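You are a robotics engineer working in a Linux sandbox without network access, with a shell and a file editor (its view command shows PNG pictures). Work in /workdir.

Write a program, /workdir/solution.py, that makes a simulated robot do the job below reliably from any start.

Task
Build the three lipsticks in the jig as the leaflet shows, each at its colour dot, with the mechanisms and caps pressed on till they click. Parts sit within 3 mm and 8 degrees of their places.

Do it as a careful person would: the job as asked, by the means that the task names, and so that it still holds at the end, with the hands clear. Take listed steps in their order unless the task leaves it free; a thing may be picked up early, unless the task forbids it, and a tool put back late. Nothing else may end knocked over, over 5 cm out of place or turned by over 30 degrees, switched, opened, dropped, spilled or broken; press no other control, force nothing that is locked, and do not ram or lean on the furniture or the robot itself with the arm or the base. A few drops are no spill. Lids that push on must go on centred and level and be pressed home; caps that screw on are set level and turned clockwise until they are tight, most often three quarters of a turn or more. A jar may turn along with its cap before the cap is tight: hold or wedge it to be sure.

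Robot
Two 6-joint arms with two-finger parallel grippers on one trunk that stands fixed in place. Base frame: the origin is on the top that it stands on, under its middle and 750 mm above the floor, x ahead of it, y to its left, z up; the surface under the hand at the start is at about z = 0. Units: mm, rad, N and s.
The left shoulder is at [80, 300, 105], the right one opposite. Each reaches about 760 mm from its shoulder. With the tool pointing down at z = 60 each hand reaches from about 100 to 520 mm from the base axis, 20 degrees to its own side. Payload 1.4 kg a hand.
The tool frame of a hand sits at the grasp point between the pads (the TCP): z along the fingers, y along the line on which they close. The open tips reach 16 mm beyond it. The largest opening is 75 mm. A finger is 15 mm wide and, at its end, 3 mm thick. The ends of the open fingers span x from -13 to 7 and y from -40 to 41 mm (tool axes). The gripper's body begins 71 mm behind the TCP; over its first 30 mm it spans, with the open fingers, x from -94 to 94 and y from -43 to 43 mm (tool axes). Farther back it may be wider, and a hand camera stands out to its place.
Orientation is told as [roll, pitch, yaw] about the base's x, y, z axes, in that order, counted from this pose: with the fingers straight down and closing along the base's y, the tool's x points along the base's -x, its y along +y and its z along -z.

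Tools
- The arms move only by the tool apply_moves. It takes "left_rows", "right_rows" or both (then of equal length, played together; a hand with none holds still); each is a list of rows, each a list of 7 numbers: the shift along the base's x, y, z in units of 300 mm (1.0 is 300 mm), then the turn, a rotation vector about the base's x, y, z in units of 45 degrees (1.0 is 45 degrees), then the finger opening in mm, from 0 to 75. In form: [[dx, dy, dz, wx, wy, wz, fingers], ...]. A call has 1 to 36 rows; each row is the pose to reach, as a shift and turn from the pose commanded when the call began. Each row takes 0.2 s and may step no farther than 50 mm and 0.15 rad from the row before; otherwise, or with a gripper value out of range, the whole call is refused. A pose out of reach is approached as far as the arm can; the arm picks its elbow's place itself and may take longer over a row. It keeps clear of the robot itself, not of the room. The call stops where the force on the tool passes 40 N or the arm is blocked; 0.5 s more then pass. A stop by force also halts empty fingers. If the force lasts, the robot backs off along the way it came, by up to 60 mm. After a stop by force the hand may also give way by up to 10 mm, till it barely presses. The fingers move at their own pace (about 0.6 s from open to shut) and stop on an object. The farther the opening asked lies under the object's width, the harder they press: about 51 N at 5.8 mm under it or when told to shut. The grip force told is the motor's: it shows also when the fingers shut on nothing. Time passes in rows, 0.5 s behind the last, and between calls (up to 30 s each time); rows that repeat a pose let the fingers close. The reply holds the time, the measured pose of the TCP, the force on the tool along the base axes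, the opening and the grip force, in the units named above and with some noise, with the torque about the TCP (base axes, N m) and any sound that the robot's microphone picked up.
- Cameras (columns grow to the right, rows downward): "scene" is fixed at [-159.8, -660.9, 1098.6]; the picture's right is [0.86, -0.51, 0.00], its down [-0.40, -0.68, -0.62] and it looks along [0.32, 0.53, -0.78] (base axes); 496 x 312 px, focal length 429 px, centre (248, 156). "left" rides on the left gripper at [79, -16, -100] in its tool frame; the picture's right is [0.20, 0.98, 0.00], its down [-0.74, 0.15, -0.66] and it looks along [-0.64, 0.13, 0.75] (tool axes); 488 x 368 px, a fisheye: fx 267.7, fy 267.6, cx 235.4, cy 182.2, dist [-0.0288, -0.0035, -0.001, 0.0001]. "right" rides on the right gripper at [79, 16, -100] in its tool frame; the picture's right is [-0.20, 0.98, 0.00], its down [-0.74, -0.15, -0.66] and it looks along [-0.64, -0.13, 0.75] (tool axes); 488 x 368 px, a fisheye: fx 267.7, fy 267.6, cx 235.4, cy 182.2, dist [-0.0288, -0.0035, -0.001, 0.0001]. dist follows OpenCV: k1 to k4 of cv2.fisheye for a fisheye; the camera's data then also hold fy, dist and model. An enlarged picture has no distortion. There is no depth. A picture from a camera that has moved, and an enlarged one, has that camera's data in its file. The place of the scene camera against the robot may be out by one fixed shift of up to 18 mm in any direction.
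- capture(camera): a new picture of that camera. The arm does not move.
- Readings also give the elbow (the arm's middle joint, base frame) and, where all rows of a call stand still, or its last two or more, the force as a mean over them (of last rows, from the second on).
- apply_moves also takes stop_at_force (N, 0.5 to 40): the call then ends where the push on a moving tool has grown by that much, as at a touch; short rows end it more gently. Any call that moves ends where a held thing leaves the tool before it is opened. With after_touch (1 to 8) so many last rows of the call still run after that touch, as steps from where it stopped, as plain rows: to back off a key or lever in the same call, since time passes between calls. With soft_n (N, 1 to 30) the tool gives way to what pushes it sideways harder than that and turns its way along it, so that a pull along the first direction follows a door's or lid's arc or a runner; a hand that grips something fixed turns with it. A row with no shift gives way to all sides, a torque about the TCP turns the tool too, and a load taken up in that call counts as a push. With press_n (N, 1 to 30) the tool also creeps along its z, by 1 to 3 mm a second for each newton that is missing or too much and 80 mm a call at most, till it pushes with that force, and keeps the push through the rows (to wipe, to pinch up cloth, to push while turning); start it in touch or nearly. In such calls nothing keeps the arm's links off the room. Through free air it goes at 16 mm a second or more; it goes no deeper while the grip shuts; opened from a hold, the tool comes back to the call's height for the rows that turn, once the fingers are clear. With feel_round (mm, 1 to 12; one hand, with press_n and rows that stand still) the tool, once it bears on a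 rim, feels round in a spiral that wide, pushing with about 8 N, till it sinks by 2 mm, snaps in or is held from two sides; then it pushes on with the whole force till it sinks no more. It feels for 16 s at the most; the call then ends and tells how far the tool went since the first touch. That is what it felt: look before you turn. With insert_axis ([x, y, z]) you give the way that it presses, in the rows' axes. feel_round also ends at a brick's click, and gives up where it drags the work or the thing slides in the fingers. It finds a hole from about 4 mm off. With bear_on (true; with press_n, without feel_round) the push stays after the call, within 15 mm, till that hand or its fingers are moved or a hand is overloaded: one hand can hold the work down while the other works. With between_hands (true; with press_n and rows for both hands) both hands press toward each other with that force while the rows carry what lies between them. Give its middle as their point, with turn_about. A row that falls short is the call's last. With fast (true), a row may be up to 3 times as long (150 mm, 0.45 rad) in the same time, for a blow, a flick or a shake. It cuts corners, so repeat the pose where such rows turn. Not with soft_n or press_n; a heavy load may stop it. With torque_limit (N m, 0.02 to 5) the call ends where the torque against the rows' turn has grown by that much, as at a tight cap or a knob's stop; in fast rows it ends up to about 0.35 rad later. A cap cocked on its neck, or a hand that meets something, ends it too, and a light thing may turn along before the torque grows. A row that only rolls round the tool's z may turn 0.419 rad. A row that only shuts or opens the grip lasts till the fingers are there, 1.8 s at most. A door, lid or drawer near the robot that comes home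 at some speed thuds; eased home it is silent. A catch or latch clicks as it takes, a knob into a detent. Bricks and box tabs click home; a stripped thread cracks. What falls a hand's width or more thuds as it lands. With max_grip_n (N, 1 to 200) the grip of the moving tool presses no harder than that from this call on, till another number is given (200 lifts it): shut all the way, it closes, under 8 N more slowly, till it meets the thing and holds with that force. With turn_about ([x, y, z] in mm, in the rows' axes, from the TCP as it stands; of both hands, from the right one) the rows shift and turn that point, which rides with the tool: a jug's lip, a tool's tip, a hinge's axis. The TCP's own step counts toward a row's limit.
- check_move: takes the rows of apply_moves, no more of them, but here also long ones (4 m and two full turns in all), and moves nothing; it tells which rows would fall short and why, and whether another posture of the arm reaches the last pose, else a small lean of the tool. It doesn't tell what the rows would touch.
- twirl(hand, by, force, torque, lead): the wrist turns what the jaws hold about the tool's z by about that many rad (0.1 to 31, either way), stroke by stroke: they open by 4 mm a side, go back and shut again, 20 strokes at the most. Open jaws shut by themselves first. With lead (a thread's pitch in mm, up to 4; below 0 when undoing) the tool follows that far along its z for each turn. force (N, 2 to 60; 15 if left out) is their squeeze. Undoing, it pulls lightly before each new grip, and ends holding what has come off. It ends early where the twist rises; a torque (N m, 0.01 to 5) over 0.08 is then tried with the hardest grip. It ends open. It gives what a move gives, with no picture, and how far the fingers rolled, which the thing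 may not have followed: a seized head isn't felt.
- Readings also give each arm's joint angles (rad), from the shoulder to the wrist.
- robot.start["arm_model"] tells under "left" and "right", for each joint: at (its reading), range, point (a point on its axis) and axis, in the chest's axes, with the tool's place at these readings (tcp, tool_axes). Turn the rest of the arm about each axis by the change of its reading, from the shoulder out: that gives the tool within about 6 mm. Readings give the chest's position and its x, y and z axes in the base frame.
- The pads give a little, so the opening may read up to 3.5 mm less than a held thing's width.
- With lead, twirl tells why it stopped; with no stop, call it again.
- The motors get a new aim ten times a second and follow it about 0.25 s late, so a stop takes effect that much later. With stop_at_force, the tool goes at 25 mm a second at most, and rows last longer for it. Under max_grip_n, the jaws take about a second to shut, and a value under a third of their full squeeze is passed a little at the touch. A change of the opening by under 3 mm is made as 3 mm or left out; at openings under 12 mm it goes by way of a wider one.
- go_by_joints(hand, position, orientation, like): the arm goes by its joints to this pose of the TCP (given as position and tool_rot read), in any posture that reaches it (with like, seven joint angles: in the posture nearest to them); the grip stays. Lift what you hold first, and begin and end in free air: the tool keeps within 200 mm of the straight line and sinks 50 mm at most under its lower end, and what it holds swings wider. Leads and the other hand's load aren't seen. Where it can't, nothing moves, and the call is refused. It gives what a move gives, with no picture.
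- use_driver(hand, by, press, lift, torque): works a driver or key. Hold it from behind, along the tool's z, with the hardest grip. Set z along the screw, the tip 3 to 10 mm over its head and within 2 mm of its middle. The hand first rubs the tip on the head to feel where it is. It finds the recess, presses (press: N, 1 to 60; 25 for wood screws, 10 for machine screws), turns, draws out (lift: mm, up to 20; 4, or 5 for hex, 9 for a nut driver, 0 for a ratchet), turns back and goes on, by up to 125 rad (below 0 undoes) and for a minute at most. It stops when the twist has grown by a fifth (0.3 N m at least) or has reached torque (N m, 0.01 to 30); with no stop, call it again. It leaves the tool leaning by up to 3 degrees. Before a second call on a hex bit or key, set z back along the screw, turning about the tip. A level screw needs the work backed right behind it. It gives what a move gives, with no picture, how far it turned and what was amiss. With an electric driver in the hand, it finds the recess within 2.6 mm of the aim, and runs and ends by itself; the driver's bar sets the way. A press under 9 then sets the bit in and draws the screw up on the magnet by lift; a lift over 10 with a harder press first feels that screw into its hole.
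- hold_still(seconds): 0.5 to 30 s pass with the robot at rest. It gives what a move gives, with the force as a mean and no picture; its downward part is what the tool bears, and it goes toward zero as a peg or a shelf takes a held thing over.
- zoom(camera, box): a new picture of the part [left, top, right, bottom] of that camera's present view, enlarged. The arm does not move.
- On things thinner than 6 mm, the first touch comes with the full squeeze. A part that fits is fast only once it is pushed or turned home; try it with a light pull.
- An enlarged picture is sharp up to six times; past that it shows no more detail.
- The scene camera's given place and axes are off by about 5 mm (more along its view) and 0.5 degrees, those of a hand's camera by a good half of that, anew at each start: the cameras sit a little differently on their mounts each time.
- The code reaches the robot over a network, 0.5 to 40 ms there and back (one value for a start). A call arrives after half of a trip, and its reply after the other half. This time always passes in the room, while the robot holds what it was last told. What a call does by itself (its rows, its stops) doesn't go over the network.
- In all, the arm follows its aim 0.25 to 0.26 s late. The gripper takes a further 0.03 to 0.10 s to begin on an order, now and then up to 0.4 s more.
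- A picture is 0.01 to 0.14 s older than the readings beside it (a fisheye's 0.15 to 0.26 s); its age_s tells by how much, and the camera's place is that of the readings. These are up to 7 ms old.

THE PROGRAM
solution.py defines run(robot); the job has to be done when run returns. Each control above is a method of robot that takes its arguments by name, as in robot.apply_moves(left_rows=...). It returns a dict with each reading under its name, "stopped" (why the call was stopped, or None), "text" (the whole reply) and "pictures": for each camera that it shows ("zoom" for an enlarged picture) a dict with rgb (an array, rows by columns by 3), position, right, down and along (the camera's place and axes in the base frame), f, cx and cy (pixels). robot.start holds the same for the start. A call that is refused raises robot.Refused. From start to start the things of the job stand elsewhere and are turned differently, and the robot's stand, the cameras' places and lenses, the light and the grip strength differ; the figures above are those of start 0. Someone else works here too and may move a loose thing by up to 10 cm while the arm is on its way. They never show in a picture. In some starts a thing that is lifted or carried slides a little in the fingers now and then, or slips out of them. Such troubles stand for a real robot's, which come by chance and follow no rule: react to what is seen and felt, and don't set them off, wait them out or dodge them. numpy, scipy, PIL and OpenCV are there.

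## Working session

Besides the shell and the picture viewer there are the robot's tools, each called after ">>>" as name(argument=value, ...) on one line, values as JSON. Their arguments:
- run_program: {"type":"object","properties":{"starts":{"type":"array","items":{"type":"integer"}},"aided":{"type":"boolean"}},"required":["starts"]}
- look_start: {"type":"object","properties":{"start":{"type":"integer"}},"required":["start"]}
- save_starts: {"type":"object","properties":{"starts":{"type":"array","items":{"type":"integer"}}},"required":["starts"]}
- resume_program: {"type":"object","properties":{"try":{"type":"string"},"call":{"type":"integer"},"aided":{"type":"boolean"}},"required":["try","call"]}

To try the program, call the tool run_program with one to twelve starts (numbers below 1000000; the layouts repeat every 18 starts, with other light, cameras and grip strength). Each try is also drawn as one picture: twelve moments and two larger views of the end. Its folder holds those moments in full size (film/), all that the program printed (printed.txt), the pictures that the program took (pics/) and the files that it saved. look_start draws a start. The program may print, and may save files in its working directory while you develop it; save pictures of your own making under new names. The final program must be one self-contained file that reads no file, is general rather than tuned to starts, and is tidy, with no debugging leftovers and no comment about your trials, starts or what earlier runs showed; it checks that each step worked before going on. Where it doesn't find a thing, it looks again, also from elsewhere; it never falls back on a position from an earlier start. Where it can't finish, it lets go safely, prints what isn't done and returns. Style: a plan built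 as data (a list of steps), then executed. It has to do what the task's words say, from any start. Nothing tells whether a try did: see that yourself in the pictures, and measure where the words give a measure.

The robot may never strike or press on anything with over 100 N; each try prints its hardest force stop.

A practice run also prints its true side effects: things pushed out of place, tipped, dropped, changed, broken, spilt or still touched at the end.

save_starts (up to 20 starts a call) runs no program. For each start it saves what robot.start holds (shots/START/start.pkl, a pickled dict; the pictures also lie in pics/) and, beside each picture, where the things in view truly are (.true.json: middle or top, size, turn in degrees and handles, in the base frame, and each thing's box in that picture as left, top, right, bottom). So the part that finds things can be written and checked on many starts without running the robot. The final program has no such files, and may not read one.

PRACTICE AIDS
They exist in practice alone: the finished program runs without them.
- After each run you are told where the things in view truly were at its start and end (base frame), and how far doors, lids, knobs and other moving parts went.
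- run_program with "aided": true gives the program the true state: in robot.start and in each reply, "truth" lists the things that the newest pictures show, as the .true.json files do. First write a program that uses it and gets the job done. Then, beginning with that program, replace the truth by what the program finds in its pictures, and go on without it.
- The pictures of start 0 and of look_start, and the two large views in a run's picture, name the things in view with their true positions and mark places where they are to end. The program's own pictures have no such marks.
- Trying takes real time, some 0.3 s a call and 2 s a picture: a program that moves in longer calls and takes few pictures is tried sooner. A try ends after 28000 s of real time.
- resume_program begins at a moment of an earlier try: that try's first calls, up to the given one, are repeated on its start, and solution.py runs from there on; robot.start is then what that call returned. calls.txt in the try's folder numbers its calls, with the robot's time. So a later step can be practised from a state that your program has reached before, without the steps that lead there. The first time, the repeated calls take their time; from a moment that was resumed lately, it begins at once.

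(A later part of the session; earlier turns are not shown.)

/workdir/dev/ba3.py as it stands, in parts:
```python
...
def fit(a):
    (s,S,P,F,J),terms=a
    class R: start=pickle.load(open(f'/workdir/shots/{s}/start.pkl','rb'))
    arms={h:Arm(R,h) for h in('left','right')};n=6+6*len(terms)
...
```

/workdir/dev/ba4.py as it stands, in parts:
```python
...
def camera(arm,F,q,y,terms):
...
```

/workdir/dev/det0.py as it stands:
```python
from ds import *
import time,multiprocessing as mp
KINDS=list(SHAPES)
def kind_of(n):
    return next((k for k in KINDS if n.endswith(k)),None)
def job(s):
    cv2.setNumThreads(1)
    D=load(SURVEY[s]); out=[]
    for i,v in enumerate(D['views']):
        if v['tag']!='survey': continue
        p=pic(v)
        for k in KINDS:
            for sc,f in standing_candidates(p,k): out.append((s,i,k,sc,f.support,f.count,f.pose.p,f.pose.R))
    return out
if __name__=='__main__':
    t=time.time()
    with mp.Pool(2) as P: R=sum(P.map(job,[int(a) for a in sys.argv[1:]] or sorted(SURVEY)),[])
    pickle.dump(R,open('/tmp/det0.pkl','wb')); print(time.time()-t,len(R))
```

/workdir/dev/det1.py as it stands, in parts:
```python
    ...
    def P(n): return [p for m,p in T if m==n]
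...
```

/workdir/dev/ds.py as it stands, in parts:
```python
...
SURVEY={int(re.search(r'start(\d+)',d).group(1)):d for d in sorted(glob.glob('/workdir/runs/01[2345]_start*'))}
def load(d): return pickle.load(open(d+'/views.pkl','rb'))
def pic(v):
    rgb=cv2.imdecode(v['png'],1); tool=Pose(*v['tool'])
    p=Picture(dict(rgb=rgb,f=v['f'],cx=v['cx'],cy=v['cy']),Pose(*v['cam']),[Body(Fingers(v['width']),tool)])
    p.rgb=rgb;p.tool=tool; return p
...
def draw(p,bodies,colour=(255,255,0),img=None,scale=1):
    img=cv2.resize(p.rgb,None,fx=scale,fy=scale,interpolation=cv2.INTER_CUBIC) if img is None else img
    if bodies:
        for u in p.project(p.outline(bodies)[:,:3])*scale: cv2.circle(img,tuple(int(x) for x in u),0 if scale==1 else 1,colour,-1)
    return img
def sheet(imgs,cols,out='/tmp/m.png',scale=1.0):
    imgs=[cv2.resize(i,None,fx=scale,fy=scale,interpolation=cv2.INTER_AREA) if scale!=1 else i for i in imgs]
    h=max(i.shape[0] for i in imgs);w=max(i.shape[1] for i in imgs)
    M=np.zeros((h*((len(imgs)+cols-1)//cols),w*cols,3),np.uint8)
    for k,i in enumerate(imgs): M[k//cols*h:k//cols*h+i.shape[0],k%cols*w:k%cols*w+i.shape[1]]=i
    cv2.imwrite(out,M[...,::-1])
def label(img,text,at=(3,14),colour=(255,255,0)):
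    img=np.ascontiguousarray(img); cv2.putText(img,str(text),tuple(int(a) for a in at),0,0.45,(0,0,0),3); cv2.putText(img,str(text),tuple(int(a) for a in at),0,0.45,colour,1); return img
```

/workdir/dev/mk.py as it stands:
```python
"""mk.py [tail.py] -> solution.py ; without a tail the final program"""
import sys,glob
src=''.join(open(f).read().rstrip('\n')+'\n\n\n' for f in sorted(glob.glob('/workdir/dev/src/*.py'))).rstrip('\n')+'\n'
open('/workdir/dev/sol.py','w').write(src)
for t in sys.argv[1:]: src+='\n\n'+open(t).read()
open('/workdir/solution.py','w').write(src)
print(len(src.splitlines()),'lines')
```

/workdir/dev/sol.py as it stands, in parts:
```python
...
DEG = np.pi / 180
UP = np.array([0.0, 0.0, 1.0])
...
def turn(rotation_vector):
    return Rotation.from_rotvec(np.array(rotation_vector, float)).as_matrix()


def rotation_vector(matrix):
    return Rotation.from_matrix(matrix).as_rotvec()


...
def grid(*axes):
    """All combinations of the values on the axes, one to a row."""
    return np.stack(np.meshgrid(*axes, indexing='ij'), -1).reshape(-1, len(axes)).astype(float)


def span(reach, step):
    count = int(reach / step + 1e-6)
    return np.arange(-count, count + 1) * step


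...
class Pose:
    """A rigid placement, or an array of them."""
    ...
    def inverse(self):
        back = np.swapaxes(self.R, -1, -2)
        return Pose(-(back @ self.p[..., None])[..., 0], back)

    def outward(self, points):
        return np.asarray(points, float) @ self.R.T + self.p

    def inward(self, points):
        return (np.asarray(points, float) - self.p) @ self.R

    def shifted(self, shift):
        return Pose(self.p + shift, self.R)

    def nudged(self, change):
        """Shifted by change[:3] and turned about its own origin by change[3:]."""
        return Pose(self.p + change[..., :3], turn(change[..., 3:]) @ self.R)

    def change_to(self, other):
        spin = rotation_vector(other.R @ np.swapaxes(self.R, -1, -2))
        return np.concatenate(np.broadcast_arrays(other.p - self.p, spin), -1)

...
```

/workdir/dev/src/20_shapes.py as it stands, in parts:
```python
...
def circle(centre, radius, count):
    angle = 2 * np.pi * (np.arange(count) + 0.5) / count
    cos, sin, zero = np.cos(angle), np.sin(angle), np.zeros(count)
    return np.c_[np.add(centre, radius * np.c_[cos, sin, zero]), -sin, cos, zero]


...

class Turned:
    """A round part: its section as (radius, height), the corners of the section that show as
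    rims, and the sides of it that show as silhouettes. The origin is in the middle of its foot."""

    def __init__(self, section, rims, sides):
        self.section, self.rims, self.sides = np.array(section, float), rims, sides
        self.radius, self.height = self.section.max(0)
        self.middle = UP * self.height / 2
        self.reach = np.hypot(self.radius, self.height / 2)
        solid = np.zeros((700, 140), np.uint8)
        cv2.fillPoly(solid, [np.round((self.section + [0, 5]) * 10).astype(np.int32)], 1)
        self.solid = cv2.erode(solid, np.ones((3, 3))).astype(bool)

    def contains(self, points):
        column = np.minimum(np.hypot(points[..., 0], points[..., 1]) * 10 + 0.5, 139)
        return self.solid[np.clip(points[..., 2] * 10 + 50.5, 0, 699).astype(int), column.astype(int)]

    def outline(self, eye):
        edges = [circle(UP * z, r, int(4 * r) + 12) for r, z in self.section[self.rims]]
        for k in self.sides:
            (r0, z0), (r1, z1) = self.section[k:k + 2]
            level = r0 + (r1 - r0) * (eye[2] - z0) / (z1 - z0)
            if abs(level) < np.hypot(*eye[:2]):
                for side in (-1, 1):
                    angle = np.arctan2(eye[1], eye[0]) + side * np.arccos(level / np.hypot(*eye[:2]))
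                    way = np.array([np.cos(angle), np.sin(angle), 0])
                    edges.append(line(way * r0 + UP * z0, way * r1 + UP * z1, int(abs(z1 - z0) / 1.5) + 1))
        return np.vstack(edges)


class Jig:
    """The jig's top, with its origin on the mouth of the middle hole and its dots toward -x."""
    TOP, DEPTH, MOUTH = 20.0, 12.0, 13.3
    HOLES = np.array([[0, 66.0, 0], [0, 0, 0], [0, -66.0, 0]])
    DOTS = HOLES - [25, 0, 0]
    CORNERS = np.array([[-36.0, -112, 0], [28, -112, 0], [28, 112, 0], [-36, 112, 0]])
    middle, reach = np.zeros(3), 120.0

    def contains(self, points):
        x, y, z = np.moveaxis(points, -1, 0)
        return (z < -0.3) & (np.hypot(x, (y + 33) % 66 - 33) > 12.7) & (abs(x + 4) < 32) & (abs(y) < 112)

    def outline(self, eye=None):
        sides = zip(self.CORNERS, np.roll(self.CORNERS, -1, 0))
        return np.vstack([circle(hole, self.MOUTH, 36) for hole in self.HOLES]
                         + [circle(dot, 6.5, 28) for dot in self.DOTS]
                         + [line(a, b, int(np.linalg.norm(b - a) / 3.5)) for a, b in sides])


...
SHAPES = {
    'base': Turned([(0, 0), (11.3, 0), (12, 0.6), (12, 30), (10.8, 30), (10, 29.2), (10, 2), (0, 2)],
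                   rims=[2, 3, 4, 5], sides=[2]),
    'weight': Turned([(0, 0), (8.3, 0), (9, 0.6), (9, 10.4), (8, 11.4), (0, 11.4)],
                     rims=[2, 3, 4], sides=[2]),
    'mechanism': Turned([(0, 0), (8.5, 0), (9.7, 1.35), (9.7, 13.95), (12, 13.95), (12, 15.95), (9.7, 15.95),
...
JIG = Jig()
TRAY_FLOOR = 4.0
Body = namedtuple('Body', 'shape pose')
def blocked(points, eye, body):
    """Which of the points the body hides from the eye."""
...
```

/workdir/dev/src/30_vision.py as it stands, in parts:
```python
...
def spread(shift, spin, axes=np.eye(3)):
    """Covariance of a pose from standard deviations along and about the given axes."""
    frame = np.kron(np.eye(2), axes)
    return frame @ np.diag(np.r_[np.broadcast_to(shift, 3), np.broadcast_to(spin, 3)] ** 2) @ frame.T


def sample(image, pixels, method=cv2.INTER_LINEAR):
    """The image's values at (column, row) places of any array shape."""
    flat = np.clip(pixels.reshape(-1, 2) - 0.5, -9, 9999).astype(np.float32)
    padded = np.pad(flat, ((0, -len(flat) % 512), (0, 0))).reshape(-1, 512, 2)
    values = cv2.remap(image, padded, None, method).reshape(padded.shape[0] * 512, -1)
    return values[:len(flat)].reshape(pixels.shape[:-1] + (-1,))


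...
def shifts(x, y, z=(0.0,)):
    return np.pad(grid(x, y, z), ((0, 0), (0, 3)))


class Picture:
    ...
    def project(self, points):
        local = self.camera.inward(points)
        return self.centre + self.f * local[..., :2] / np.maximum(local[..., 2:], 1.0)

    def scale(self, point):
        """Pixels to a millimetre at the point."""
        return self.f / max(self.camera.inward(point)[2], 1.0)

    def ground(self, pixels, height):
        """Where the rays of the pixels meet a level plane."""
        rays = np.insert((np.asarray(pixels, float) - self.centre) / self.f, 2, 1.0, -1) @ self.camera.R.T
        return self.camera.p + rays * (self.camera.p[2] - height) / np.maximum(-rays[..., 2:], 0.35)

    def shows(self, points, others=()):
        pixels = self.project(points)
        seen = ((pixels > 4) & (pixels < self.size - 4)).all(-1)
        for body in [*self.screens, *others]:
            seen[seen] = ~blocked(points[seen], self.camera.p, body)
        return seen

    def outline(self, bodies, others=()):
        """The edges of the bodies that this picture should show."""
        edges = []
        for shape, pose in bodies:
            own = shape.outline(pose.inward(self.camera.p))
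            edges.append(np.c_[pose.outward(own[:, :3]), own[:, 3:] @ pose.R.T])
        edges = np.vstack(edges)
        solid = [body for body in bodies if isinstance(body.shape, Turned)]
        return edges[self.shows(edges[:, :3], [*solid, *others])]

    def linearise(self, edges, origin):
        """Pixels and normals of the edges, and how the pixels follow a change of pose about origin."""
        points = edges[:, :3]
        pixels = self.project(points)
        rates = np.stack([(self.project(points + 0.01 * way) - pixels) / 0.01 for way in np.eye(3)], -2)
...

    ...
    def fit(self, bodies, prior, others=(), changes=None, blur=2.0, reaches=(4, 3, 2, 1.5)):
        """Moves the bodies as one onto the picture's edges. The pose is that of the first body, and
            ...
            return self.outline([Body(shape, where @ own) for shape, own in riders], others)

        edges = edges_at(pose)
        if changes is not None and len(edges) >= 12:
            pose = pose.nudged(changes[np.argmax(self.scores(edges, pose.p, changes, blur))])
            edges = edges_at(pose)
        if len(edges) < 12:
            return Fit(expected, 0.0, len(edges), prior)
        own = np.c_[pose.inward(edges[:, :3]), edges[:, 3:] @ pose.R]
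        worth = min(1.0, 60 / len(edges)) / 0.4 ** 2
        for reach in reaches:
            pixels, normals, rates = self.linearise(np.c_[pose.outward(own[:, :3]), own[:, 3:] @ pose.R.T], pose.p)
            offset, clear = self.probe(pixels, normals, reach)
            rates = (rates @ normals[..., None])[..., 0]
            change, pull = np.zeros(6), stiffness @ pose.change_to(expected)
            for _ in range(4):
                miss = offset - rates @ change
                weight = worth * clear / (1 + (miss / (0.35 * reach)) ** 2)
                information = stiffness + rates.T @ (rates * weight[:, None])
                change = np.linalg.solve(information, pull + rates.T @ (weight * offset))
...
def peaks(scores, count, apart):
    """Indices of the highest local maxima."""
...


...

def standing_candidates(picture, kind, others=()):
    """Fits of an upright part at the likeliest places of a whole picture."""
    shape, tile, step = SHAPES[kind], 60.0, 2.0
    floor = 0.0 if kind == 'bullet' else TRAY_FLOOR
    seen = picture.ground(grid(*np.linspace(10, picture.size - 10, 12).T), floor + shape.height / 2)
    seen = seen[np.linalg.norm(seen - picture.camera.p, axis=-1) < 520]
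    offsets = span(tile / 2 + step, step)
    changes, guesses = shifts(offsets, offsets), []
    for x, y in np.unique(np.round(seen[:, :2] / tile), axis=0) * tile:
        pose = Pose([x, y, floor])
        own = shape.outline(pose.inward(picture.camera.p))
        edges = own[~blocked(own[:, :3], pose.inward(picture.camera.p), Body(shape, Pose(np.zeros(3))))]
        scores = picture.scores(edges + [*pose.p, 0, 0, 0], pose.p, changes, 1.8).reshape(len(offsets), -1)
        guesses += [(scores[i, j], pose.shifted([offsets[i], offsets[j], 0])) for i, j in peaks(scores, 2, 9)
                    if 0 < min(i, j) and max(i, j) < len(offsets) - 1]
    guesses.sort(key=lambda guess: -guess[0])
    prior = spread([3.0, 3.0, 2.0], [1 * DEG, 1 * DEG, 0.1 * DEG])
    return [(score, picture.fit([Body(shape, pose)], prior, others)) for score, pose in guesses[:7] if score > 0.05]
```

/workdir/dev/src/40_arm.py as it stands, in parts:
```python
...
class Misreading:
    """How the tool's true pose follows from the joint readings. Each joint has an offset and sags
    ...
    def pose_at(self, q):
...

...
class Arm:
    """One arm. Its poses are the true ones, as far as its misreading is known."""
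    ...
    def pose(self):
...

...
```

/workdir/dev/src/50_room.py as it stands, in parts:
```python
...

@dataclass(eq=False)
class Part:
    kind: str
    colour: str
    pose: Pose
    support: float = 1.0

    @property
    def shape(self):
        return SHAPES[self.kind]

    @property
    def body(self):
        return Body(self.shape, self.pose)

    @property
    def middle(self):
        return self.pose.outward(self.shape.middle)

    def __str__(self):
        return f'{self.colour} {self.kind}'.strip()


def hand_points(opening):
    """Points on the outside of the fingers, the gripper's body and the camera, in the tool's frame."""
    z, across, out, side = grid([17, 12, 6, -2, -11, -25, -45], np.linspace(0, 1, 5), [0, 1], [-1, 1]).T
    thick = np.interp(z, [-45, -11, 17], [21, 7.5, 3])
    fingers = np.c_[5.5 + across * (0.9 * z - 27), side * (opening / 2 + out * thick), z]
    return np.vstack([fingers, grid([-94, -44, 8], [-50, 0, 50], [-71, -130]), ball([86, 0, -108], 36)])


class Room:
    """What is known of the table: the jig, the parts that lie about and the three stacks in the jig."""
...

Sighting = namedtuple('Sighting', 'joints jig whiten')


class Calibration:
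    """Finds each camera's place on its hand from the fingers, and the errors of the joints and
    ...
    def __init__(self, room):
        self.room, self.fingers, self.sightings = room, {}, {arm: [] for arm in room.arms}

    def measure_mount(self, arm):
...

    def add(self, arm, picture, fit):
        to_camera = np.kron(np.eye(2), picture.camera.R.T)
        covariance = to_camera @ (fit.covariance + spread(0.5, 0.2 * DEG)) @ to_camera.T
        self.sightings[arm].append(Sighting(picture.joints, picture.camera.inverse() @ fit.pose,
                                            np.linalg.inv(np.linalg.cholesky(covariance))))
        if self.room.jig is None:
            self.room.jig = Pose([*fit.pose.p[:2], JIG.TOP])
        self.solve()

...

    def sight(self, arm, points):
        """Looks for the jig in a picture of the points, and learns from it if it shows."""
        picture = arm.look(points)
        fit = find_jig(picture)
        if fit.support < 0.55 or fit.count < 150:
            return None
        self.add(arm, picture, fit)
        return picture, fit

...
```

```bash
cd /workdir && python3 - <<'EOF'
p='/workdir/dev/src/50_room.py'
s=open(p).read()
a=s.index('    def add(self, arm, picture, fit):'); b=s.index('    def sight(self')
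s=s[:a]+'''    def learn(self, arm, picture, fit):
        """Adds a sighting, and fits the arm's errors and the jig's place to all that the arm has seen."""
        to_camera = np.kron(np.eye(2), picture.camera.R.T)
        covariance = to_camera @ (fit.covariance + spread(0.5, 0.15 * DEG)) @ to_camera.T
        seen = picture.camera.inverse() @ fit.pose
        self.sightings[arm].append((picture.joints, seen.p, seen.R, np.linalg.inv(np.linalg.cholesky(covariance))))
        joints, places, turns, whiten = map(np.array, zip(*self.sightings[arm]))
        fingers, looseness = self.fingers[arm]

        def unpack(x):
            jig = Pose([fit.pose.p[0] + 50 * x[0], fit.pose.p[1] + 50 * x[1], JIG.TOP], turn(UP * x[2]))
            mount = fingers.nudged(looseness @ x[21:]).inverse() @ arm.nominal
            return jig, Misreading(arm.chain, x[3:21].reshape(3, 6)), mount

        def misfit(x):
            jig, model, mount = unpack(x)
            miss = ((model.pose_at(joints) @ mount).inverse() @ jig).change_to(Pose(places, turns))
            miss = (whiten @ miss[..., None]).ravel()
            return np.r_[x, miss / (1 + (miss / 3) ** 2) ** 0.25]

        self.solutions[arm] = least_squares(misfit, self.solutions.get(arm, np.zeros(27)), ftol=1e-3).x
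        self.room.jig, arm.model, arm.mount = unpack(self.solutions[arm])

'''+s[b:]
s=s.replace("self.add(arm, picture, fit)","self.learn(arm, picture, fit)")
s=s.replace("Sighting = namedtuple('Sighting', 'joints jig whiten')\n\n\n","")
s=s.replace("        self.room, self.fingers, self.sightings = room, {}, {arm: [] for arm in room.arms}\n","        self.room, self.fingers, self.solutions = room, {}, {}\n        self.sightings = {arm: [] for arm in room.arms}\n")
open(p,'w').write(s)
p='/workdir/dev/src/20_shapes.py'
s=open(p).read()
s=s.replace("TOP, DEPTH, MOUTH = 20.0, 12.0, 13.3","TOP, DEPTH, MOUTH = 19.5, 12.0, 13.3")
open(p,'w').write(s)
EOF
python3 dev/mk.py; cd dev; cat > recal.py <<'EOF'
"""recalibrate the survey dataset with the current code; writes views2.pkl"""
from det0 import *
def job(s):
    cv2.setNumThreads(1)
    D=load(SURVEY[s])
    class R: start=pickle.load(open(f'/workdir/shots/{s}/start.pkl','rb'))
    arms={h:Arm(R,h) for h in('left','right')};room=Room(list(arms.values()));cal=Calibration(room);out='';J={}
    def redo(v):
        arm=arms[v['side']];t=arm.model.pose_at(v['q']);c=t@arm.mount;v['tool']=(t.p,t.R);v['cam']=(c.p,c.R);p=pic(v);p.joints=v['q'];return p
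    for v in D['views']:
        arm=arms[v['side']]
        if v['tag']=='cal':
            p=redo(v);arm.look=lambda pts,p=p:p
            if arm not in cal.fingers: cal.measure_mount(arm); continue
            before=room.jig;t=time.time();r=cal.sight(arm,None);J[arm.side]=room.jig
            last=before.change_to(r[1].pose)/np.repeat([1,DEG],3) if r and before else None
    for v in D['views']: redo(v)
    D['jig']=(room.jig.p,room.jig.R);pickle.dump(D,open(SURVEY[s]+'/views.pkl','wb'))
    print(s,*[f'{j.p[:2]} {rotation_vector(j.R)[2]/DEG:.2f}' for j in J.values()],last,'%.1fs'%(time.time()-t))
if __name__=='__main__':
    with mp.Pool(2) as P: P.map(job,sorted(SURVEY))
EOF
export OMP_NUM_THREADS=1 OPENBLAS_NUM_THREADS=1; python3 recal.py && python3 det0.py && python3 det1.py
```

```text
826 lines
0 [279.73 -20.56] -0.00 [278.23 -23.4 ] 0.29 [-0.63  0.3  -1.18 -0.07  0.01 -0.29] 1.5s
1 [279.94 231.26] -0.46 [283.54 231.27] 0.42 [-1.88 -0.68  0.16 -0.02 -0.06  0.15] 1.5s
2 [284.41 -71.78] 0.60 [282.21 -70.83] -0.61 [ 0.02 -0.15 -0.14  0.06 -0.58 -0.07] 1.6s
9 [284.32  28.94] 0.97 [284.41  33.19] -0.51 [-1.17 -0.84  0.46 -0.05  0.09  0.2 ] 1.5s
10 [280.92  29.97] 0.01 [281.85  28.26] -0.04 [ 0.23 -1.06 -0.77 -0.01 -0.05 -0.19] 1.5s
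11 [282.88 -70.23] 0.31 [285.46 -68.07] -1.15 [-1.04  0.86  0.87 -0.04 -0.32 -0.22] 1.4s
15 [279.14 -70.28] -0.08 [282.89 -69.29] -0.84 [-0.67  0.15  0.53 -0.14 -0.5  -0.03] 1.5s
16 [284.43 223.77] 0.26 [283.7  231.59] -0.83 [-1.28 -0.33  0.36  0.02  0.2   0.14] 1.4s
17 [282.32 -71.69] 0.12 [283.09 -68.28] -0.84 [-0.36  0.11  0.18 -0.12 -0.51 -0.18] 1.6s
3 [278.33  79.65] -0.59 [277.89  80.54] 0.17 [-1.06 -0.7   0.85 -0.01  0.02  0.13] 1.5s
4 [279.53 -67.78] -0.55 [281.24 -69.91] -0.27 [ 0.34  0.12  0.68 -0.02 -0.47 -0.15] 1.6s
5 [281.31 -70.42] 0.39 [280.13 -71.19] 0.36 [ 1.01  0.02  1.    0.09 -0.36 -0.4 ] 1.7s
6 [280.7 -69.5] 0.13 [280.07 -69.12] -0.55 [ 1.5   2.25  2.36  0.2  -0.78 -0.17] 1.4s
7 [281.83  29.7 ] 0.39 [281.98  29.85] 0.12 [-1.39 -0.19  0.21 -0.08 -0.13  0.04] 1.5s
8 [282.16  29.83] 0.02 [283.23  30.67] -0.09 [ 0.51 -1.25 -0.21 -0.32 -0.19 -0.4 ] 1.5s
12 [281.03 228.46] 0.53 [285.19 233.17] -0.68 [-1.26 -1.75 -0.43 -0.08  0.25  0.03] 1.5s
13 [ 281.43 -170.53] 0.11 [ 281.9  -170.37] 0.40 [-1.61 -0.09  0.6  -0.3  -0.29 -0.1 ] 1.5s
14 [228.78  30.01] -0.33 [231.94  31.22] -0.12 [-0.99 -0.6   0.15 -0.36 -0.24 -0.26] 1.6s
180.5833387374878 11335
0 18 rot -0.1 shift@jig [ 0. -1.] err rms 2.3 max 5.7 weakest [('0.64', 'blac base'), ('0.65', 'stee weig'), ('0.68', 'gold coll')]
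1 18 rot -0.5 shift@jig [-0.  2.] err rms 2.3 max 4.6 weakest [('0.60', 'blac cap'), ('0.63', 'stee weig'), ('0.63', 'blac base')]
2 18 rot -0.3 shift@jig [ 4. -1.] err rms 2.1 max 5.7 weakest [('0.67', 'blac base'), ('0.69', 'teal cap'), ('0.71', 'teal base')]
3 18 rot -0.2 shift@jig [ 0. -0.] err rms 1.9 max 4.0 weakest [('0.61', 'blac base'), ('0.62', 'stee weig'), ('0.62', 'gold coll')]
4 18 rot -0.1 shift@jig [2. 0.] err rms 2.0 max 4.4 weakest [('0.70', 'blac base'), ('0.71', 'stee weig'), ('0.72', 'teal base')]
5 18 rot -0.0 shift@jig [ 2. -0.] err rms 2.3 max 5.0 weakest [('0.61', 'blac cap'), ('0.61', 'teal base'), ('0.66', 'stee weig')]
6 18 rot -0.1 shift@jig [2. 1.] err rms 2.0 max 4.6 weakest [('0.55', 'blac base'), ('0.59', 'stee weig'), ('0.60', 'silv mech')]
7 18 rot -0.0 shift@jig [ 3. -0.] err rms 2.0 max 3.9 weakest [('0.00', 'purp bull'), ('0.65', 'blac base'), ('0.67', 'silv mech')]
8 18 rot 0.1 shift@jig [ 3. -0.] err rms 2.1 max 4.6 weakest [('0.64', 'silv mech'), ('0.66', 'blac base'), ('0.68', 'gold coll')]
9 18 rot 0.1 shift@jig [ 3. -0.] err rms 2.9 max 6.9 weakest [('0.55', 'stee weig'), ('0.60', 'blac base'), ('0.61', 'stee weig')]
10 18 rot -0.1 shift@jig [ 3. -1.] err rms 1.3 max 2.9 weakest [('0.61', 'stee weig'), ('0.66', 'gold coll'), ('0.66', 'blac base')]
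11 18 rot -0.2 shift@jig [3. 1.] err rms 2.1 max 5.4 weakest [('0.59', 'blac base'), ('0.64', 'stee weig'), ('0.65', 'stee weig')]
12 18 rot 0.1 shift@jig [ 3. -0.] err rms 2.7 max 5.3 weakest [('0.69', 'stee weig'), ('0.69', 'teal base'), ('0.72', 'stee weig')]
13 18 rot -0.1 shift@jig [ 3. -1.] err rms 2.4 max 6.0 weakest [('0.58', 'blac base'), ('0.66', 'blac cap'), ('0.69', 'silv mech')]
14 18 rot -0.2 shift@jig [1. 1.] err rms 2.2 max 5.3 weakest [('0.62', 'blac base'), ('0.67', 'teal base'), ('0.68', 'red base')]
15 18 rot -0.3 shift@jig [3. 1.] err rms 2.8 max 5.1 weakest [('0.62', 'blac cap'), ('0.65', 'stee weig'), ('0.66', 'blac base')]
16 18 rot -0.1 shift@jig [ 5. -4.] err rms 3.1 max 6.2 weakest [('0.64', 'purp bull'), ('0.69', 'blac base'), ('0.71', 'pink bull')]
17 18 rot -0.3 shift@jig [4. 1.] err rms 3.0 max 6.0 weakest [('0.68', 'teal base'), ('0.71', 'blac base'), ('0.72', 'red cap')]
base 138 true pct [0.48 0.54 0.67 0.74] false top [0.92 0.66 0.6  0.57 0.53]
weight 167 true pct [0.4  0.57 0.7  0.8 ] false top [0.81 0.71 0.61 0.57 0.53]
mechanism 171 true pct [0.51 0.6  0.72 0.79] false top [0.6  0.51 0.45 0.41 0.38]
bullet 154 true pct [0.46 0.63 0.73 0.82] false top [0.79 0.72 0.58 0.5  0.47]
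collar 175 true pct [0.36 0.49 0.71 0.78] false top [0.74 0.61 0.55 0.51 0.48]
cap 162 true pct [0.56 0.61 0.7  0.78] false top [0.93 0.73 0.67 0.65 0.59]
```

```bash
cd /workdir/dev && cat > det4.py <<'EOF'
from det0 import *
LAB,TF=pickle.load(open('/tmp/det1.pkl','rb'))
DS={s:load(SURVEY[s]) for s in SURVEY}
def crop(r,size=110):
    v=DS[r[0]]['views'][r[1]];p=pic(v);sh=SHAPES[r[2]];pose=Pose(r[6],r[7]);c=p.project(pose.outward(sh.middle));h=p.scale(pose.p)*max(22,sh.reach*1.1)
    M=np.array([[1,0,h-c[0]],[0,1,h-c[1]]])*size/(2*h);im=cv2.warpAffine(p.rgb,M,(size,size),flags=cv2.INTER_CUBIC)
    for u in p.project(p.outline([Body(sh,pose)])[::2,:3]): cv2.circle(im,tuple(int(a) for a in M@np.r_[u,1]),0,(255,255,0),-1)
    return label(im,'%s %.2f %d'%(r[2][:2],r[4],r[5]),(1,11))
if __name__=='__main__':
    ims=[]
    for k in KINDS:
        F=sorted([r for r in LAB if r[2]==k and not r[8] and r[5]>30],key=lambda r:-r[4])
        ims+=[crop(r) for r in F[:28:2]]
    sheet(ims,14)
    print([ (r[1],round(r[4],2),r[6].round()) for r in LAB if r[0]==7 and r[2]=='bullet' and r[4]>.5])
EOF
python3 det4.py
```

```text
[(14, 0.5, array([ 269., -495.,    0.])), (17, 0.67, array([340.,  89.,   0.])), (20, 0.7, array([343.,  88.,  -1.])), (20, 0.7, array([342.,  46.,   2.])), (21, 0.74, array([342.,  86.,  -3.])), (21, 0.77, array([343.,  45.,   3.])), (21, 0.5, array([582., 108.,  -1.])), (23, 0.63, array([342.,  45.,   1.]))]
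```

View /tmp/m.png

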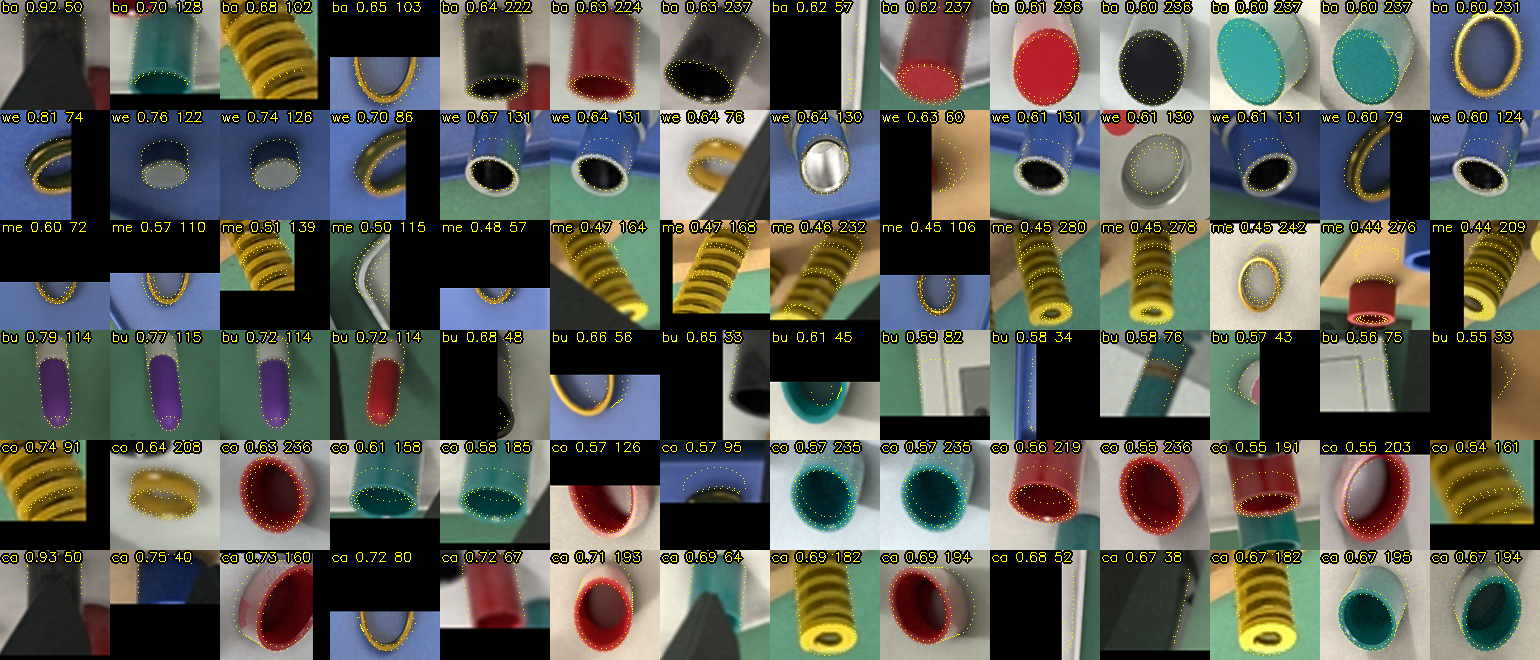

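```bash
cd /workdir/dev && cat > det5.py <<'EOF'
from det4 import *
def job(s):
    A,b,T=TF[s];out=[];cache={}
    for r in LAB:
        if r[0]!=s or r[4]<0.45: continue
        if r[1] not in cache: cache={r[1]:pic(DS[s]['views'][r[1]])}
        p=cache[r[1]];sh=SHAPES[r[2]];pose=Pose(r[6],r[7])
        ends=pose.outward(np.vstack([circle(UP*z,sh.radius,12)[:,:3] for z in (0,sh.height)]))
        if p.shows(ends).mean()<0.95: continue
        d=np.linalg.norm(pose.p-p.camera.p)
        m=[n for n,q in T if kind_of(n)==r[2] and np.linalg.norm(A@q+b-r[6][:2])<4+d/50]
        def at(P): return sample(p.image,p.project(pose.outward(P))).reshape(-1,3)
        H=sh.height
        core=at(np.vstack([circle(UP*H,rr,12)[:,:3] for rr in (2.5,4.5,6.5)])*([.75,.75,1] if r[2] in('weight','mechanism') else 1)) if r[2]!='bullet' else at(np.vstack([circle(UP*z,2,4)[:,:3] for z in (20,24,28,32)]))
        ring=at(circle(UP*H,sh.radius-1 if r[2]!='mechanism' else 7.8,24)[:,:3]) if r[2]!='bullet' else at(circle(UP*2,2,8)[:,:3])
        around=at(circle(UP*0,sh.radius+9,24)[:,:3])
        obl=np.degrees(np.arccos((p.camera.p[2]-pose.p[2])/d))
        out.append(dict(r=r,name=m[0] if m else None,core=np.median(core,0),sd=core.sum(1).std()/core.sum(1).mean(),ring=np.median(ring,0),around=np.median(around,0),d=d,obl=obl,dz=r[6][2]-(0 if r[2]=='bullet' else 4)))
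    return out
if __name__=='__main__':
    with mp.Pool(2) as P: F=sum(P.map(job,sorted(SURVEY)),[])
    pickle.dump(F,open('/tmp/det5.pkl','wb'))
    def hsv(c): return cv2.cvtColor(np.float32(c)[None],cv2.COLOR_RGB2HSV)[0]
    pc=lambda x:np.percentile(x,[0,5,50,95,100])
    for n in sorted({f['name'] for f in F if f['name']}):
        G=[f for f in F if f['name']==n];c=hsv([f['ring' if 'collar' in n else 'core'] for f in G]);h=(c[:,0]+120)%360-120
        print('%-22s'%n,len(G),'h',pc(h).round(),'s',pc(c[:,1]),'v',pc(c[:,2]),'v/around',pc(c[:,2]/np.array([f['around'].max() for f in G])))
        print(' '*26,'sup',pc([f['r'][4] for f in G]),'sd',pc([f['sd'] for f in G]),'core/ring',pc([f['core'].sum()/f['ring'].sum() for f in G]))
EOF
python3 det5.py
```

```text
black lipstick base    43 h [-119. -112.   -3.  237.  240.] s [0.05 0.06 0.15 0.34 0.51] v [0.01 0.01 0.02 0.05 0.1 ] v/around [0.01 0.01 0.03 0.07 0.15]
                           sup [0.46 0.51 0.61 0.7  0.75] sd [0.28 0.29 0.45 1.15 1.18] core/ring [0.02 0.03 0.08 0.27 0.49]
black lipstick cap     31 h [-119. -104.   42.  237.  238.] s [0.02 0.02 0.11 0.17 0.2 ] v [0.1  0.1  0.19 0.24 0.3 ] v/around [0.16 0.17 0.34 0.37 0.38]
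                           sup [0.56 0.59 0.67 0.77 0.85] sd [0.01 0.01 0.02 0.21 0.24] core/ring [0.48 0.5  0.71 0.94 1.02]
gold collar            131 h [22. 34. 40. 44. 54.] s [0.06 0.3  0.48 0.68 0.77] v [0.3  0.41 0.53 0.72 0.95] v/around [0.56 0.63 0.8  1.1  1.29]
                           sup [0.46 0.6  0.71 0.8  0.82] sd [0.07 0.08 0.24 0.42 0.6 ] core/ring [0.24 0.31 0.66 1.28 1.63]
pink dummy bullet      47 h [-29. -27. -16.  -8.  16.] s [0.15 0.38 0.42 0.46 0.48] v [0.3  0.45 0.58 0.82 0.94] v/around [0.67 1.02 1.34 1.8  1.98]
                           sup [0.49 0.56 0.71 0.82 0.85] sd [0.07 0.12 0.18 0.23 0.29] core/ring [0.99 1.1  1.31 1.68 1.78]
purple dummy bullet    39 h [-97. -96. -87. -79. -76.] s [0.5  0.52 0.57 0.62 0.63] v [0.24 0.25 0.33 0.58 0.61] v/around [0.46 0.55 0.85 1.46 1.58]
                           sup [0.46 0.62 0.73 0.83 0.84] sd [0.07 0.08 0.18 0.29 0.33] core/ring [0.56 0.56 0.77 1.3  1.34]
red dummy bullet       41 h [-3. -2. -0.  3.  4.] s [0.67 0.68 0.75 0.78 0.79] v [0.31 0.32 0.44 0.69 0.85] v/around [0.69 0.78 1.06 1.46 1.76]
                           sup [0.45 0.57 0.75 0.84 0.86] sd [0.08 0.12 0.2  0.31 0.39] core/ring [0.51 0.55 0.68 1.44 2.04]
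red lipstick base      37 h [-4. -3. -2. -1.  2.] s [0.64 0.77 0.94 0.97 0.97] v [0.16 0.18 0.24 0.34 0.4 ] v/around [0.26 0.28 0.34 0.44 0.88]
                           sup [0.54 0.57 0.68 0.74 0.83] sd [0.12 0.12 0.22 0.33 0.41] core/ring [0.18 0.18 0.27 0.37 0.49]
red lipstick cap       47 h [-4. -3. -1.  2.  2.] s [0.61 0.66 0.7  0.82 0.83] v [0.55 0.59 0.67 0.81 0.83] v/around [0.9  0.92 0.97 1.03 1.06]
                           sup [0.57 0.62 0.7  0.76 0.78] sd [0.   0.   0.01 0.02 0.06] core/ring [0.81 0.87 0.94 1.04 1.07]
silver mechanism       117 h [-116. -107.   52.  220.  239.] s [0.01 0.02 0.08 0.21 0.41] v [0.02 0.03 0.11 0.71 0.84] v/around [0.04 0.06 0.2  1.17 1.24]
                           sup [0.51 0.59 0.72 0.79 0.83] sd [0.11 0.15 0.5  1.23 1.35] core/ring [0.05 0.06 0.21 1.32 1.88]
steel weight           143 h [-117.  -79.   58.  212.  234.] s [0.   0.02 0.05 0.12 0.16] v [0.35 0.38 0.55 0.81 0.97] v/around [0.68 0.77 0.96 1.34 1.53]
                           sup [0.51 0.55 0.7  0.8  0.84] sd [0.   0.01 0.01 0.03 0.04] core/ring [1.06 1.11 1.21 1.37 1.45]
teal lipstick base     26 h [167. 174. 179. 185. 187.] s [0.12 0.38 0.97 0.99 0.99] v [0.09 0.1  0.16 0.24 0.32] v/around [0.16 0.17 0.22 0.34 0.39]
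                           sup [0.45 0.56 0.7  0.76 0.78] sd [0.11 0.13 0.2  0.35 0.52] core/ring [0.18 0.19 0.29 0.49 0.61]
teal lipstick cap      44 h [170. 172. 177. 185. 186.] s [0.54 0.57 0.65 0.76 0.9 ] v [0.4  0.44 0.55 0.66 0.69] v/around [0.68 0.71 0.84 0.99 1.05]
                           sup [0.56 0.58 0.7  0.8  0.86] sd [0.   0.   0.01 0.02 0.04] core/ring [0.91 0.93 1.   1.06 1.1 ]
```

```bash
cd /workdir && python3 - <<'EOF'
p='/workdir/dev/src/30_vision.py'
s=open(p).read()
s=s[:s.index('def standing_candidates')]
s=s.replace('''    def outline(self, bodies, others=()):''','''    def colour(self, points):
        return np.median(sample(self.image, self.project(points)), 0)

    def outline(self, bodies, others=()):''')
open(p,'w').write(s.rstrip('\n')+'\n')
p='/workdir/dev/src/50_room.py'
s=open(p).read()
a=s.index('@dataclass(eq=False)\nclass Part'); b=s.index('def hand_points')
part=s[a:b]; s=s[:a]+s[b:]
open(p,'w').write(s)
open('/workdir/dev/src/35_parts.py','w').write('''# ---------------------------------------------------------------- finding parts

'''+part+'''def colour_name(rgb, surroundings):
    hue, saturation, value = cv2.cvtColor(np.float32([[rgb]]), cv2.COLOR_RGB2HSV).ravel()
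    if saturation * value < 0.18 * value + 0.03:
        return 'black' if value < 0.52 * surroundings.max() else 'steel'
    if hue > 315 or hue < 16:
        return 'red' if saturation > 0.56 else 'pink'
    bands = [(62, 'gold'), (162, 'green'), (198, 'teal'), (250, 'blue'), (315, 'purple')]
    return next(name for limit, name in bands if hue <= limit)


def appearance(picture, kind, pose):
    """The colour of a part that is fitted at the pose, or None if the thing there is not of this kind."""
    shape = SHAPES[kind]

    def rings(radii, heights):
        return picture.colour(pose.outward(np.vstack([circle(UP * z, r, 16)[:, :3] for r, z in grid(radii, heights)])))

    around = rings([shape.radius + 9], [0])
    if kind == 'bullet':
        name = colour_name(rings([2], [18, 22, 26, 30]), around)
        return name if name in ('pink', 'red', 'purple') else None
    core, rim = rings([2, 3.5, 5], [shape.height]), rings([shape.rim], [shape.height])
    hollow = core.sum() < 0.52 * rim.sum()
    name = colour_name(rim if kind in ('collar', 'mechanism') else core, around)
    if kind in ('base', 'cap'):
        name = 'red' if name == 'pink' else name
        return name if name in ('red', 'black', 'teal') and hollow == (kind == 'base') else None
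    fitting = {'weight': name == 'steel' and not hollow, 'collar': name == 'gold',
               'mechanism': name in ('steel', 'black', 'blue', 'green')}
    return '' if fitting[kind] else None


def in_full_view(picture, shape, pose):
    ends = np.vstack([circle(UP * z, shape.radius, 12)[:, :3] for z in (0, shape.height)])
    return picture.shows(pose.outward(ends)).mean() > 0.85


def guesses_for(picture, shape, stance, count):
    """The likeliest poses in a whole picture for a part whose pose over the origin is stance."""
    tile, offsets = 60.0, span(34, 2.0)
    seen = picture.ground(grid(*np.linspace(10, picture.size - 10, 12).T), stance.outward(shape.middle)[2])
    seen = seen[np.linalg.norm(seen - picture.camera.p, axis=-1) < 480]
    guesses = []
    for x, y in np.unique(np.round(seen[:, :2] / tile), axis=0) * tile:
        pose = stance.shifted([x, y, 0])
        edges = placed(shape.visible_outline(pose.inward(picture.camera.p)), pose)
        scores = picture.scores(edges, pose.p, shifts(offsets, offsets), 1.8).reshape(len(offsets), -1)
        guesses += [(scores[i, j], pose.shifted([offsets[i], offsets[j], 0])) for i, j in peaks(scores, 4, 7)
                    if 0 < min(i, j) and max(i, j) < len(offsets) - 1]
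    return sorted(guesses, key=lambda guess: -guess[0])[:count]


def standing_parts(picture, kinds=tuple(SHAPES)):
    """The upright parts that a picture shows, best first."""
    found = []
    prior = spread([3.0, 3.0, 2.0], [1 * DEG, 1 * DEG, 0.1 * DEG])
    for kind in kinds:
        shape = SHAPES[kind]
        for score, pose in guesses_for(picture, shape, Pose(UP * (0 if kind == 'bullet' else TRAY_FLOOR)), 10):
            if score > 0.06 and in_full_view(picture, shape, pose):
                fit = picture.fit([Body(shape, pose)], prior)
                colour = appearance(picture, kind, fit.pose)
                if fit.support > 0.5 and colour is not None:
                    remoteness = max(0.0, np.linalg.norm(fit.pose.p - picture.camera.p) - 300) / 1200
                    found.append(Part(kind, colour, Pose(fit.pose.p), fit.support - remoteness))
    return distinct(found, lambda part: picture.ground(picture.project(part.top), 30.0), 11.0)


def distinct(parts, place, apart):
    """The parts, best first, without those whose place is too near to that of a better one."""
    kept = []
    for part in sorted(parts, key=lambda part: -part.support):
        if all(np.linalg.norm(place(part) - place(other)) > apart for other in kept):
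            kept.append(part)
    return kept
''')
p='/workdir/dev/src/35_parts.py'
s=open(p).read()
s=s.replace('''    def __str__(self):''','''    @property
    def top(self):
        return self.pose.outward(UP * self.shape.height)

    def __str__(self):''')
open(p,'w').write(s)
p='/workdir/dev/src/20_shapes.py'
s=open(p).read()
s=s.replace('''class Turned:''','''def placed(edges, pose):
    return np.c_[pose.outward(edges[:, :3]), edges[:, 3:] @ pose.R.T]


class Turned:''')
s=s.replace('''        self.middle = UP * self.height / 2
''','''        self.middle = UP * self.height / 2
        self.rim = self.section[self.section[:, 1] > self.height - 0.1, 0].mean()
''') if False else s
s=s.replace('''        self.middle = UP * self.height / 2
''','''        self.middle = UP * self.height / 2
        self.rim = self.section[self.section[:, 1] > self.height - 2, 0].max() - 0.9
''')
s=s.replace('''        return np.vstack(edges)


class Jig:''','''        return np.vstack(edges)

    def visible_outline(self, eye):
        edges = self.outline(eye)
        return edges[~blocked(edges[:, :3], eye, Body(self, Pose(np.zeros(3))))]


class Jig:''')
open(p,'w').write(s)
p='/workdir/dev/src/30_vision.py'
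s=open(p).read()
s=s.replace('''        edges = []
        for shape, pose in bodies:
            own = shape.outline(pose.inward(self.camera.p))
            edges.append(np.c_[pose.outward(own[:, :3]), own[:, 3:] @ pose.R.T])
        edges = np.vstack(edges)
''','''        edges = np.vstack([placed(shape.outline(pose.inward(self.camera.p)), pose) for shape, pose in bodies])
''')
s=s.replace("own = np.c_[pose.inward(edges[:, :3]), edges[:, 3:] @ pose.R]","own = placed(edges, pose.inverse())")
s=s.replace("self.linearise(np.c_[pose.outward(own[:, :3]), own[:, 3:] @ pose.R.T], pose.p)","self.linearise(placed(own, pose), pose.p)")
open(p,'w').write(s)
EOF
python3 dev/mk.py; cd dev; cat > det6.py <<'EOF'
from det0 import *
LAB,TF=pickle.load(open('/tmp/det1.pkl','rb'))
def job(s):
    cv2.setNumThreads(1)
    D=load(SURVEY[s]);A,b,T=TF[s];found=[]
    for i,v in enumerate(D['views']):
        if v['tag']=='survey':
            for q in standing_parts(pic(v)): q.view=i;found.append(q)
    M=distinct(found,lambda q:q.pose.p[:2],16);out=[];used=[]
    for n,p in T:
        m=[q for q in M if q.kind==kind_of(n) and np.linalg.norm(A@p+b-q.pose.p[:2])<9 and (not q.colour or n.startswith(q.colour))]
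        used+=m
        if not m: out.append(f'MISS {n} {p}')
    out+=[f'FALSE {q} {(q.pose.p[:2]-[0,D["jig"][0][1]]).round()} {q.support:.2f} v{q.view}' for q in M if q not in used]
    print(s,'min %.2f'%min(q.support for q in used),*out,sep=' | ',flush=True)
    return s,found
if __name__=='__main__':
    with mp.Pool(2) as P: pickle.dump(dict(P.map(job,[int(a) for a in sys.argv[1:]] or sorted(SURVEY))),open('/tmp/det6.pkl','wb'))
EOF
export OMP_NUM_THREADS=1 OPENBLAS_NUM_THREADS=1; time python3 det6.py
```

```text
897 lines
3 | min 0.56 | FALSE weight [281.  65.] 0.53 v20
0 | min 0.56 | FALSE weight [280.  70.] 0.54 v20
1 | min 0.55 | FALSE weight [278. -67.] 0.56 v17
4 | min 0.63 | FALSE weight [283. -67.] 0.53 v20 | FALSE red base [ 261. -536.] 0.46 v14
2 | min 0.66 | FALSE weight [283. -66.] 0.58 v20 | FALSE weight [ 405. -295.] 0.51 v16 | FALSE red base [ 259. -533.] 0.50 v14 | FALSE collar [ 428. -475.] 0.37 v17
5 | min 0.57 | FALSE red base [ 263. -539.] 0.48 v14
6 | min 0.53 | FALSE red base [ 260. -531.] 0.44 v14
9 | min 0.60 | MISS steel weight [ 213. -253.] | MISS purple dummy bullet [171. 271.] | FALSE purple bullet [178. 246.] 0.77 v25 | FALSE weight [ 224. -293.] 0.68 v18 | FALSE red base [ 258. -537.] 0.51 v14 | FALSE weight [ 354. -278.] 0.50 v16 | FALSE red bullet [614.  57.] 0.40 v21
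7 | min 0.54 | FALSE weight [283.  66.] 0.59 v20 | FALSE red bullet [582.  79.] 0.43 v21 | FALSE red base [ 266. -535.] 0.38 v13
10 | min 0.61 | FALSE weight [282.  68.] 0.54 v20 | FALSE black base [ 305. -169.] 0.52 v18
8 | min 0.64 | FALSE weight [282.  65.] 0.61 v20
11 | min 0.64 | MISS black lipstick base [319. 137.] | FALSE black base [331. 208.] 0.58 v24 | FALSE weight [285. -66.] 0.55 v20 | FALSE red base [ 257. -539.] 0.47 v14
15 | min 0.61 | MISS steel weight [ 204. -277.] | FALSE weight [283. -66.] 0.53 v20 | FALSE red base [ 258. -535.] 0.50 v14
12 | min 0.58 | FALSE weight [279. -71.] 0.56 v17
13 | min 0.58 | FALSE weight [277. -70.] 0.50 v17 | FALSE collar [ 706. -278.] 0.46 v15
16 | min 0.69 | MISS purple dummy bullet [133. 268.] | FALSE purple bullet [136.  41.] 0.77 v19 | FALSE weight [284. -74.] 0.56 v17 | FALSE weight [286.  58.] 0.51 v20
14 | min 0.58 | FALSE red bullet [204.  67.] 0.53 v20
17 | min 0.66 | FALSE weight [283. -66.] 0.59 v20 | FALSE red base [ 258. -537.] 0.46 v14 | FALSE collar [ 426. -475.] 0.38 v17
real	3m45.077s
user	7m15.796s
sys	0m1.389s
```

```bash
cd /workdir/dev && cat > /tmp/x.py <<'EOF'
import sys; sys.path.insert(0,'/workdir/dev')
from det0 import *
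ims=[]
for s,k,xy in [(15,'weight',(207,-276)),(11,'base',(322,138)),(9,'weight',(216,-253))]:
    D=load(SURVEY[s])
    for i,v in enumerate(D['views']):
        if v['tag']!='survey': continue
        p=pic(v);pose=Pose([*xy,4.]);u=p.project(pose.p)
        if (u>-10).all() and (u<498).all() and np.linalg.norm(pose.p-p.camera.p)<480:
            f=p.fit([Body(SHAPES[k],pose)],spread([4,4,2],[DEG,DEG,.1*DEG]),changes=shifts(span(14,1),span(14,1)))
            g=[(round(float(a),2),b.p[:2].round()) for a,b in guesses_for(p,SHAPES[k],Pose(UP*4),10) if np.linalg.norm(b.p-f.pose.p)<6]
            print(s,i,f.pose.p,'%.2f'%f.support,appearance(p,k,f.pose),in_full_view(p,SHAPES[k],f.pose),np.linalg.norm(pose.p-p.camera.p).round(),g)
            ims.append(label(draw(p,[Body(SHAPES[k],f.pose)]),f'{s} {i}'))
sheet(ims,5,scale=.62)
EOF
python3 /tmp/x.py
```

```text
15 17 [ 205.52 -274.69    3.6 ] 0.74  True 245.0 [(0.27, array([ 204., -270.]))]
15 19 [ 203.24 -277.71    3.62] 0.93 None False 443.0 []
11 20 [322. 138.   4.] 0.00 None False 416.0 []
11 23 [323.63 137.97   1.93] 0.58 black True 306.0 [(0.34, array([322., 138.]))]
11 24 [330.58 139.94   3.4 ] 0.64 black True 349.0 [(0.33, array([330., 140.])), (0.33, array([330., 140.]))]
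11 26 [319.97 136.68   3.64] 0.60 black False 306.0 [(0.18, array([320., 138.]))]
9 14 [ 214.1  -251.41    1.4 ] 0.54  True 247.0 [(0.38, array([ 214., -252.]))]
9 17 [ 214.87 -249.74    4.74] 0.55  True 278.0 [(0.32, array([ 214., -250.]))]
9 18 [ 223.35 -258.84    3.48] 0.76  True 393.0 [(0.3, array([ 222., -258.]))]
9 20 [ 223.87 -255.09    3.72] 0.73  False 460.0 [(0.2, array([ 224., -254.]))]
```

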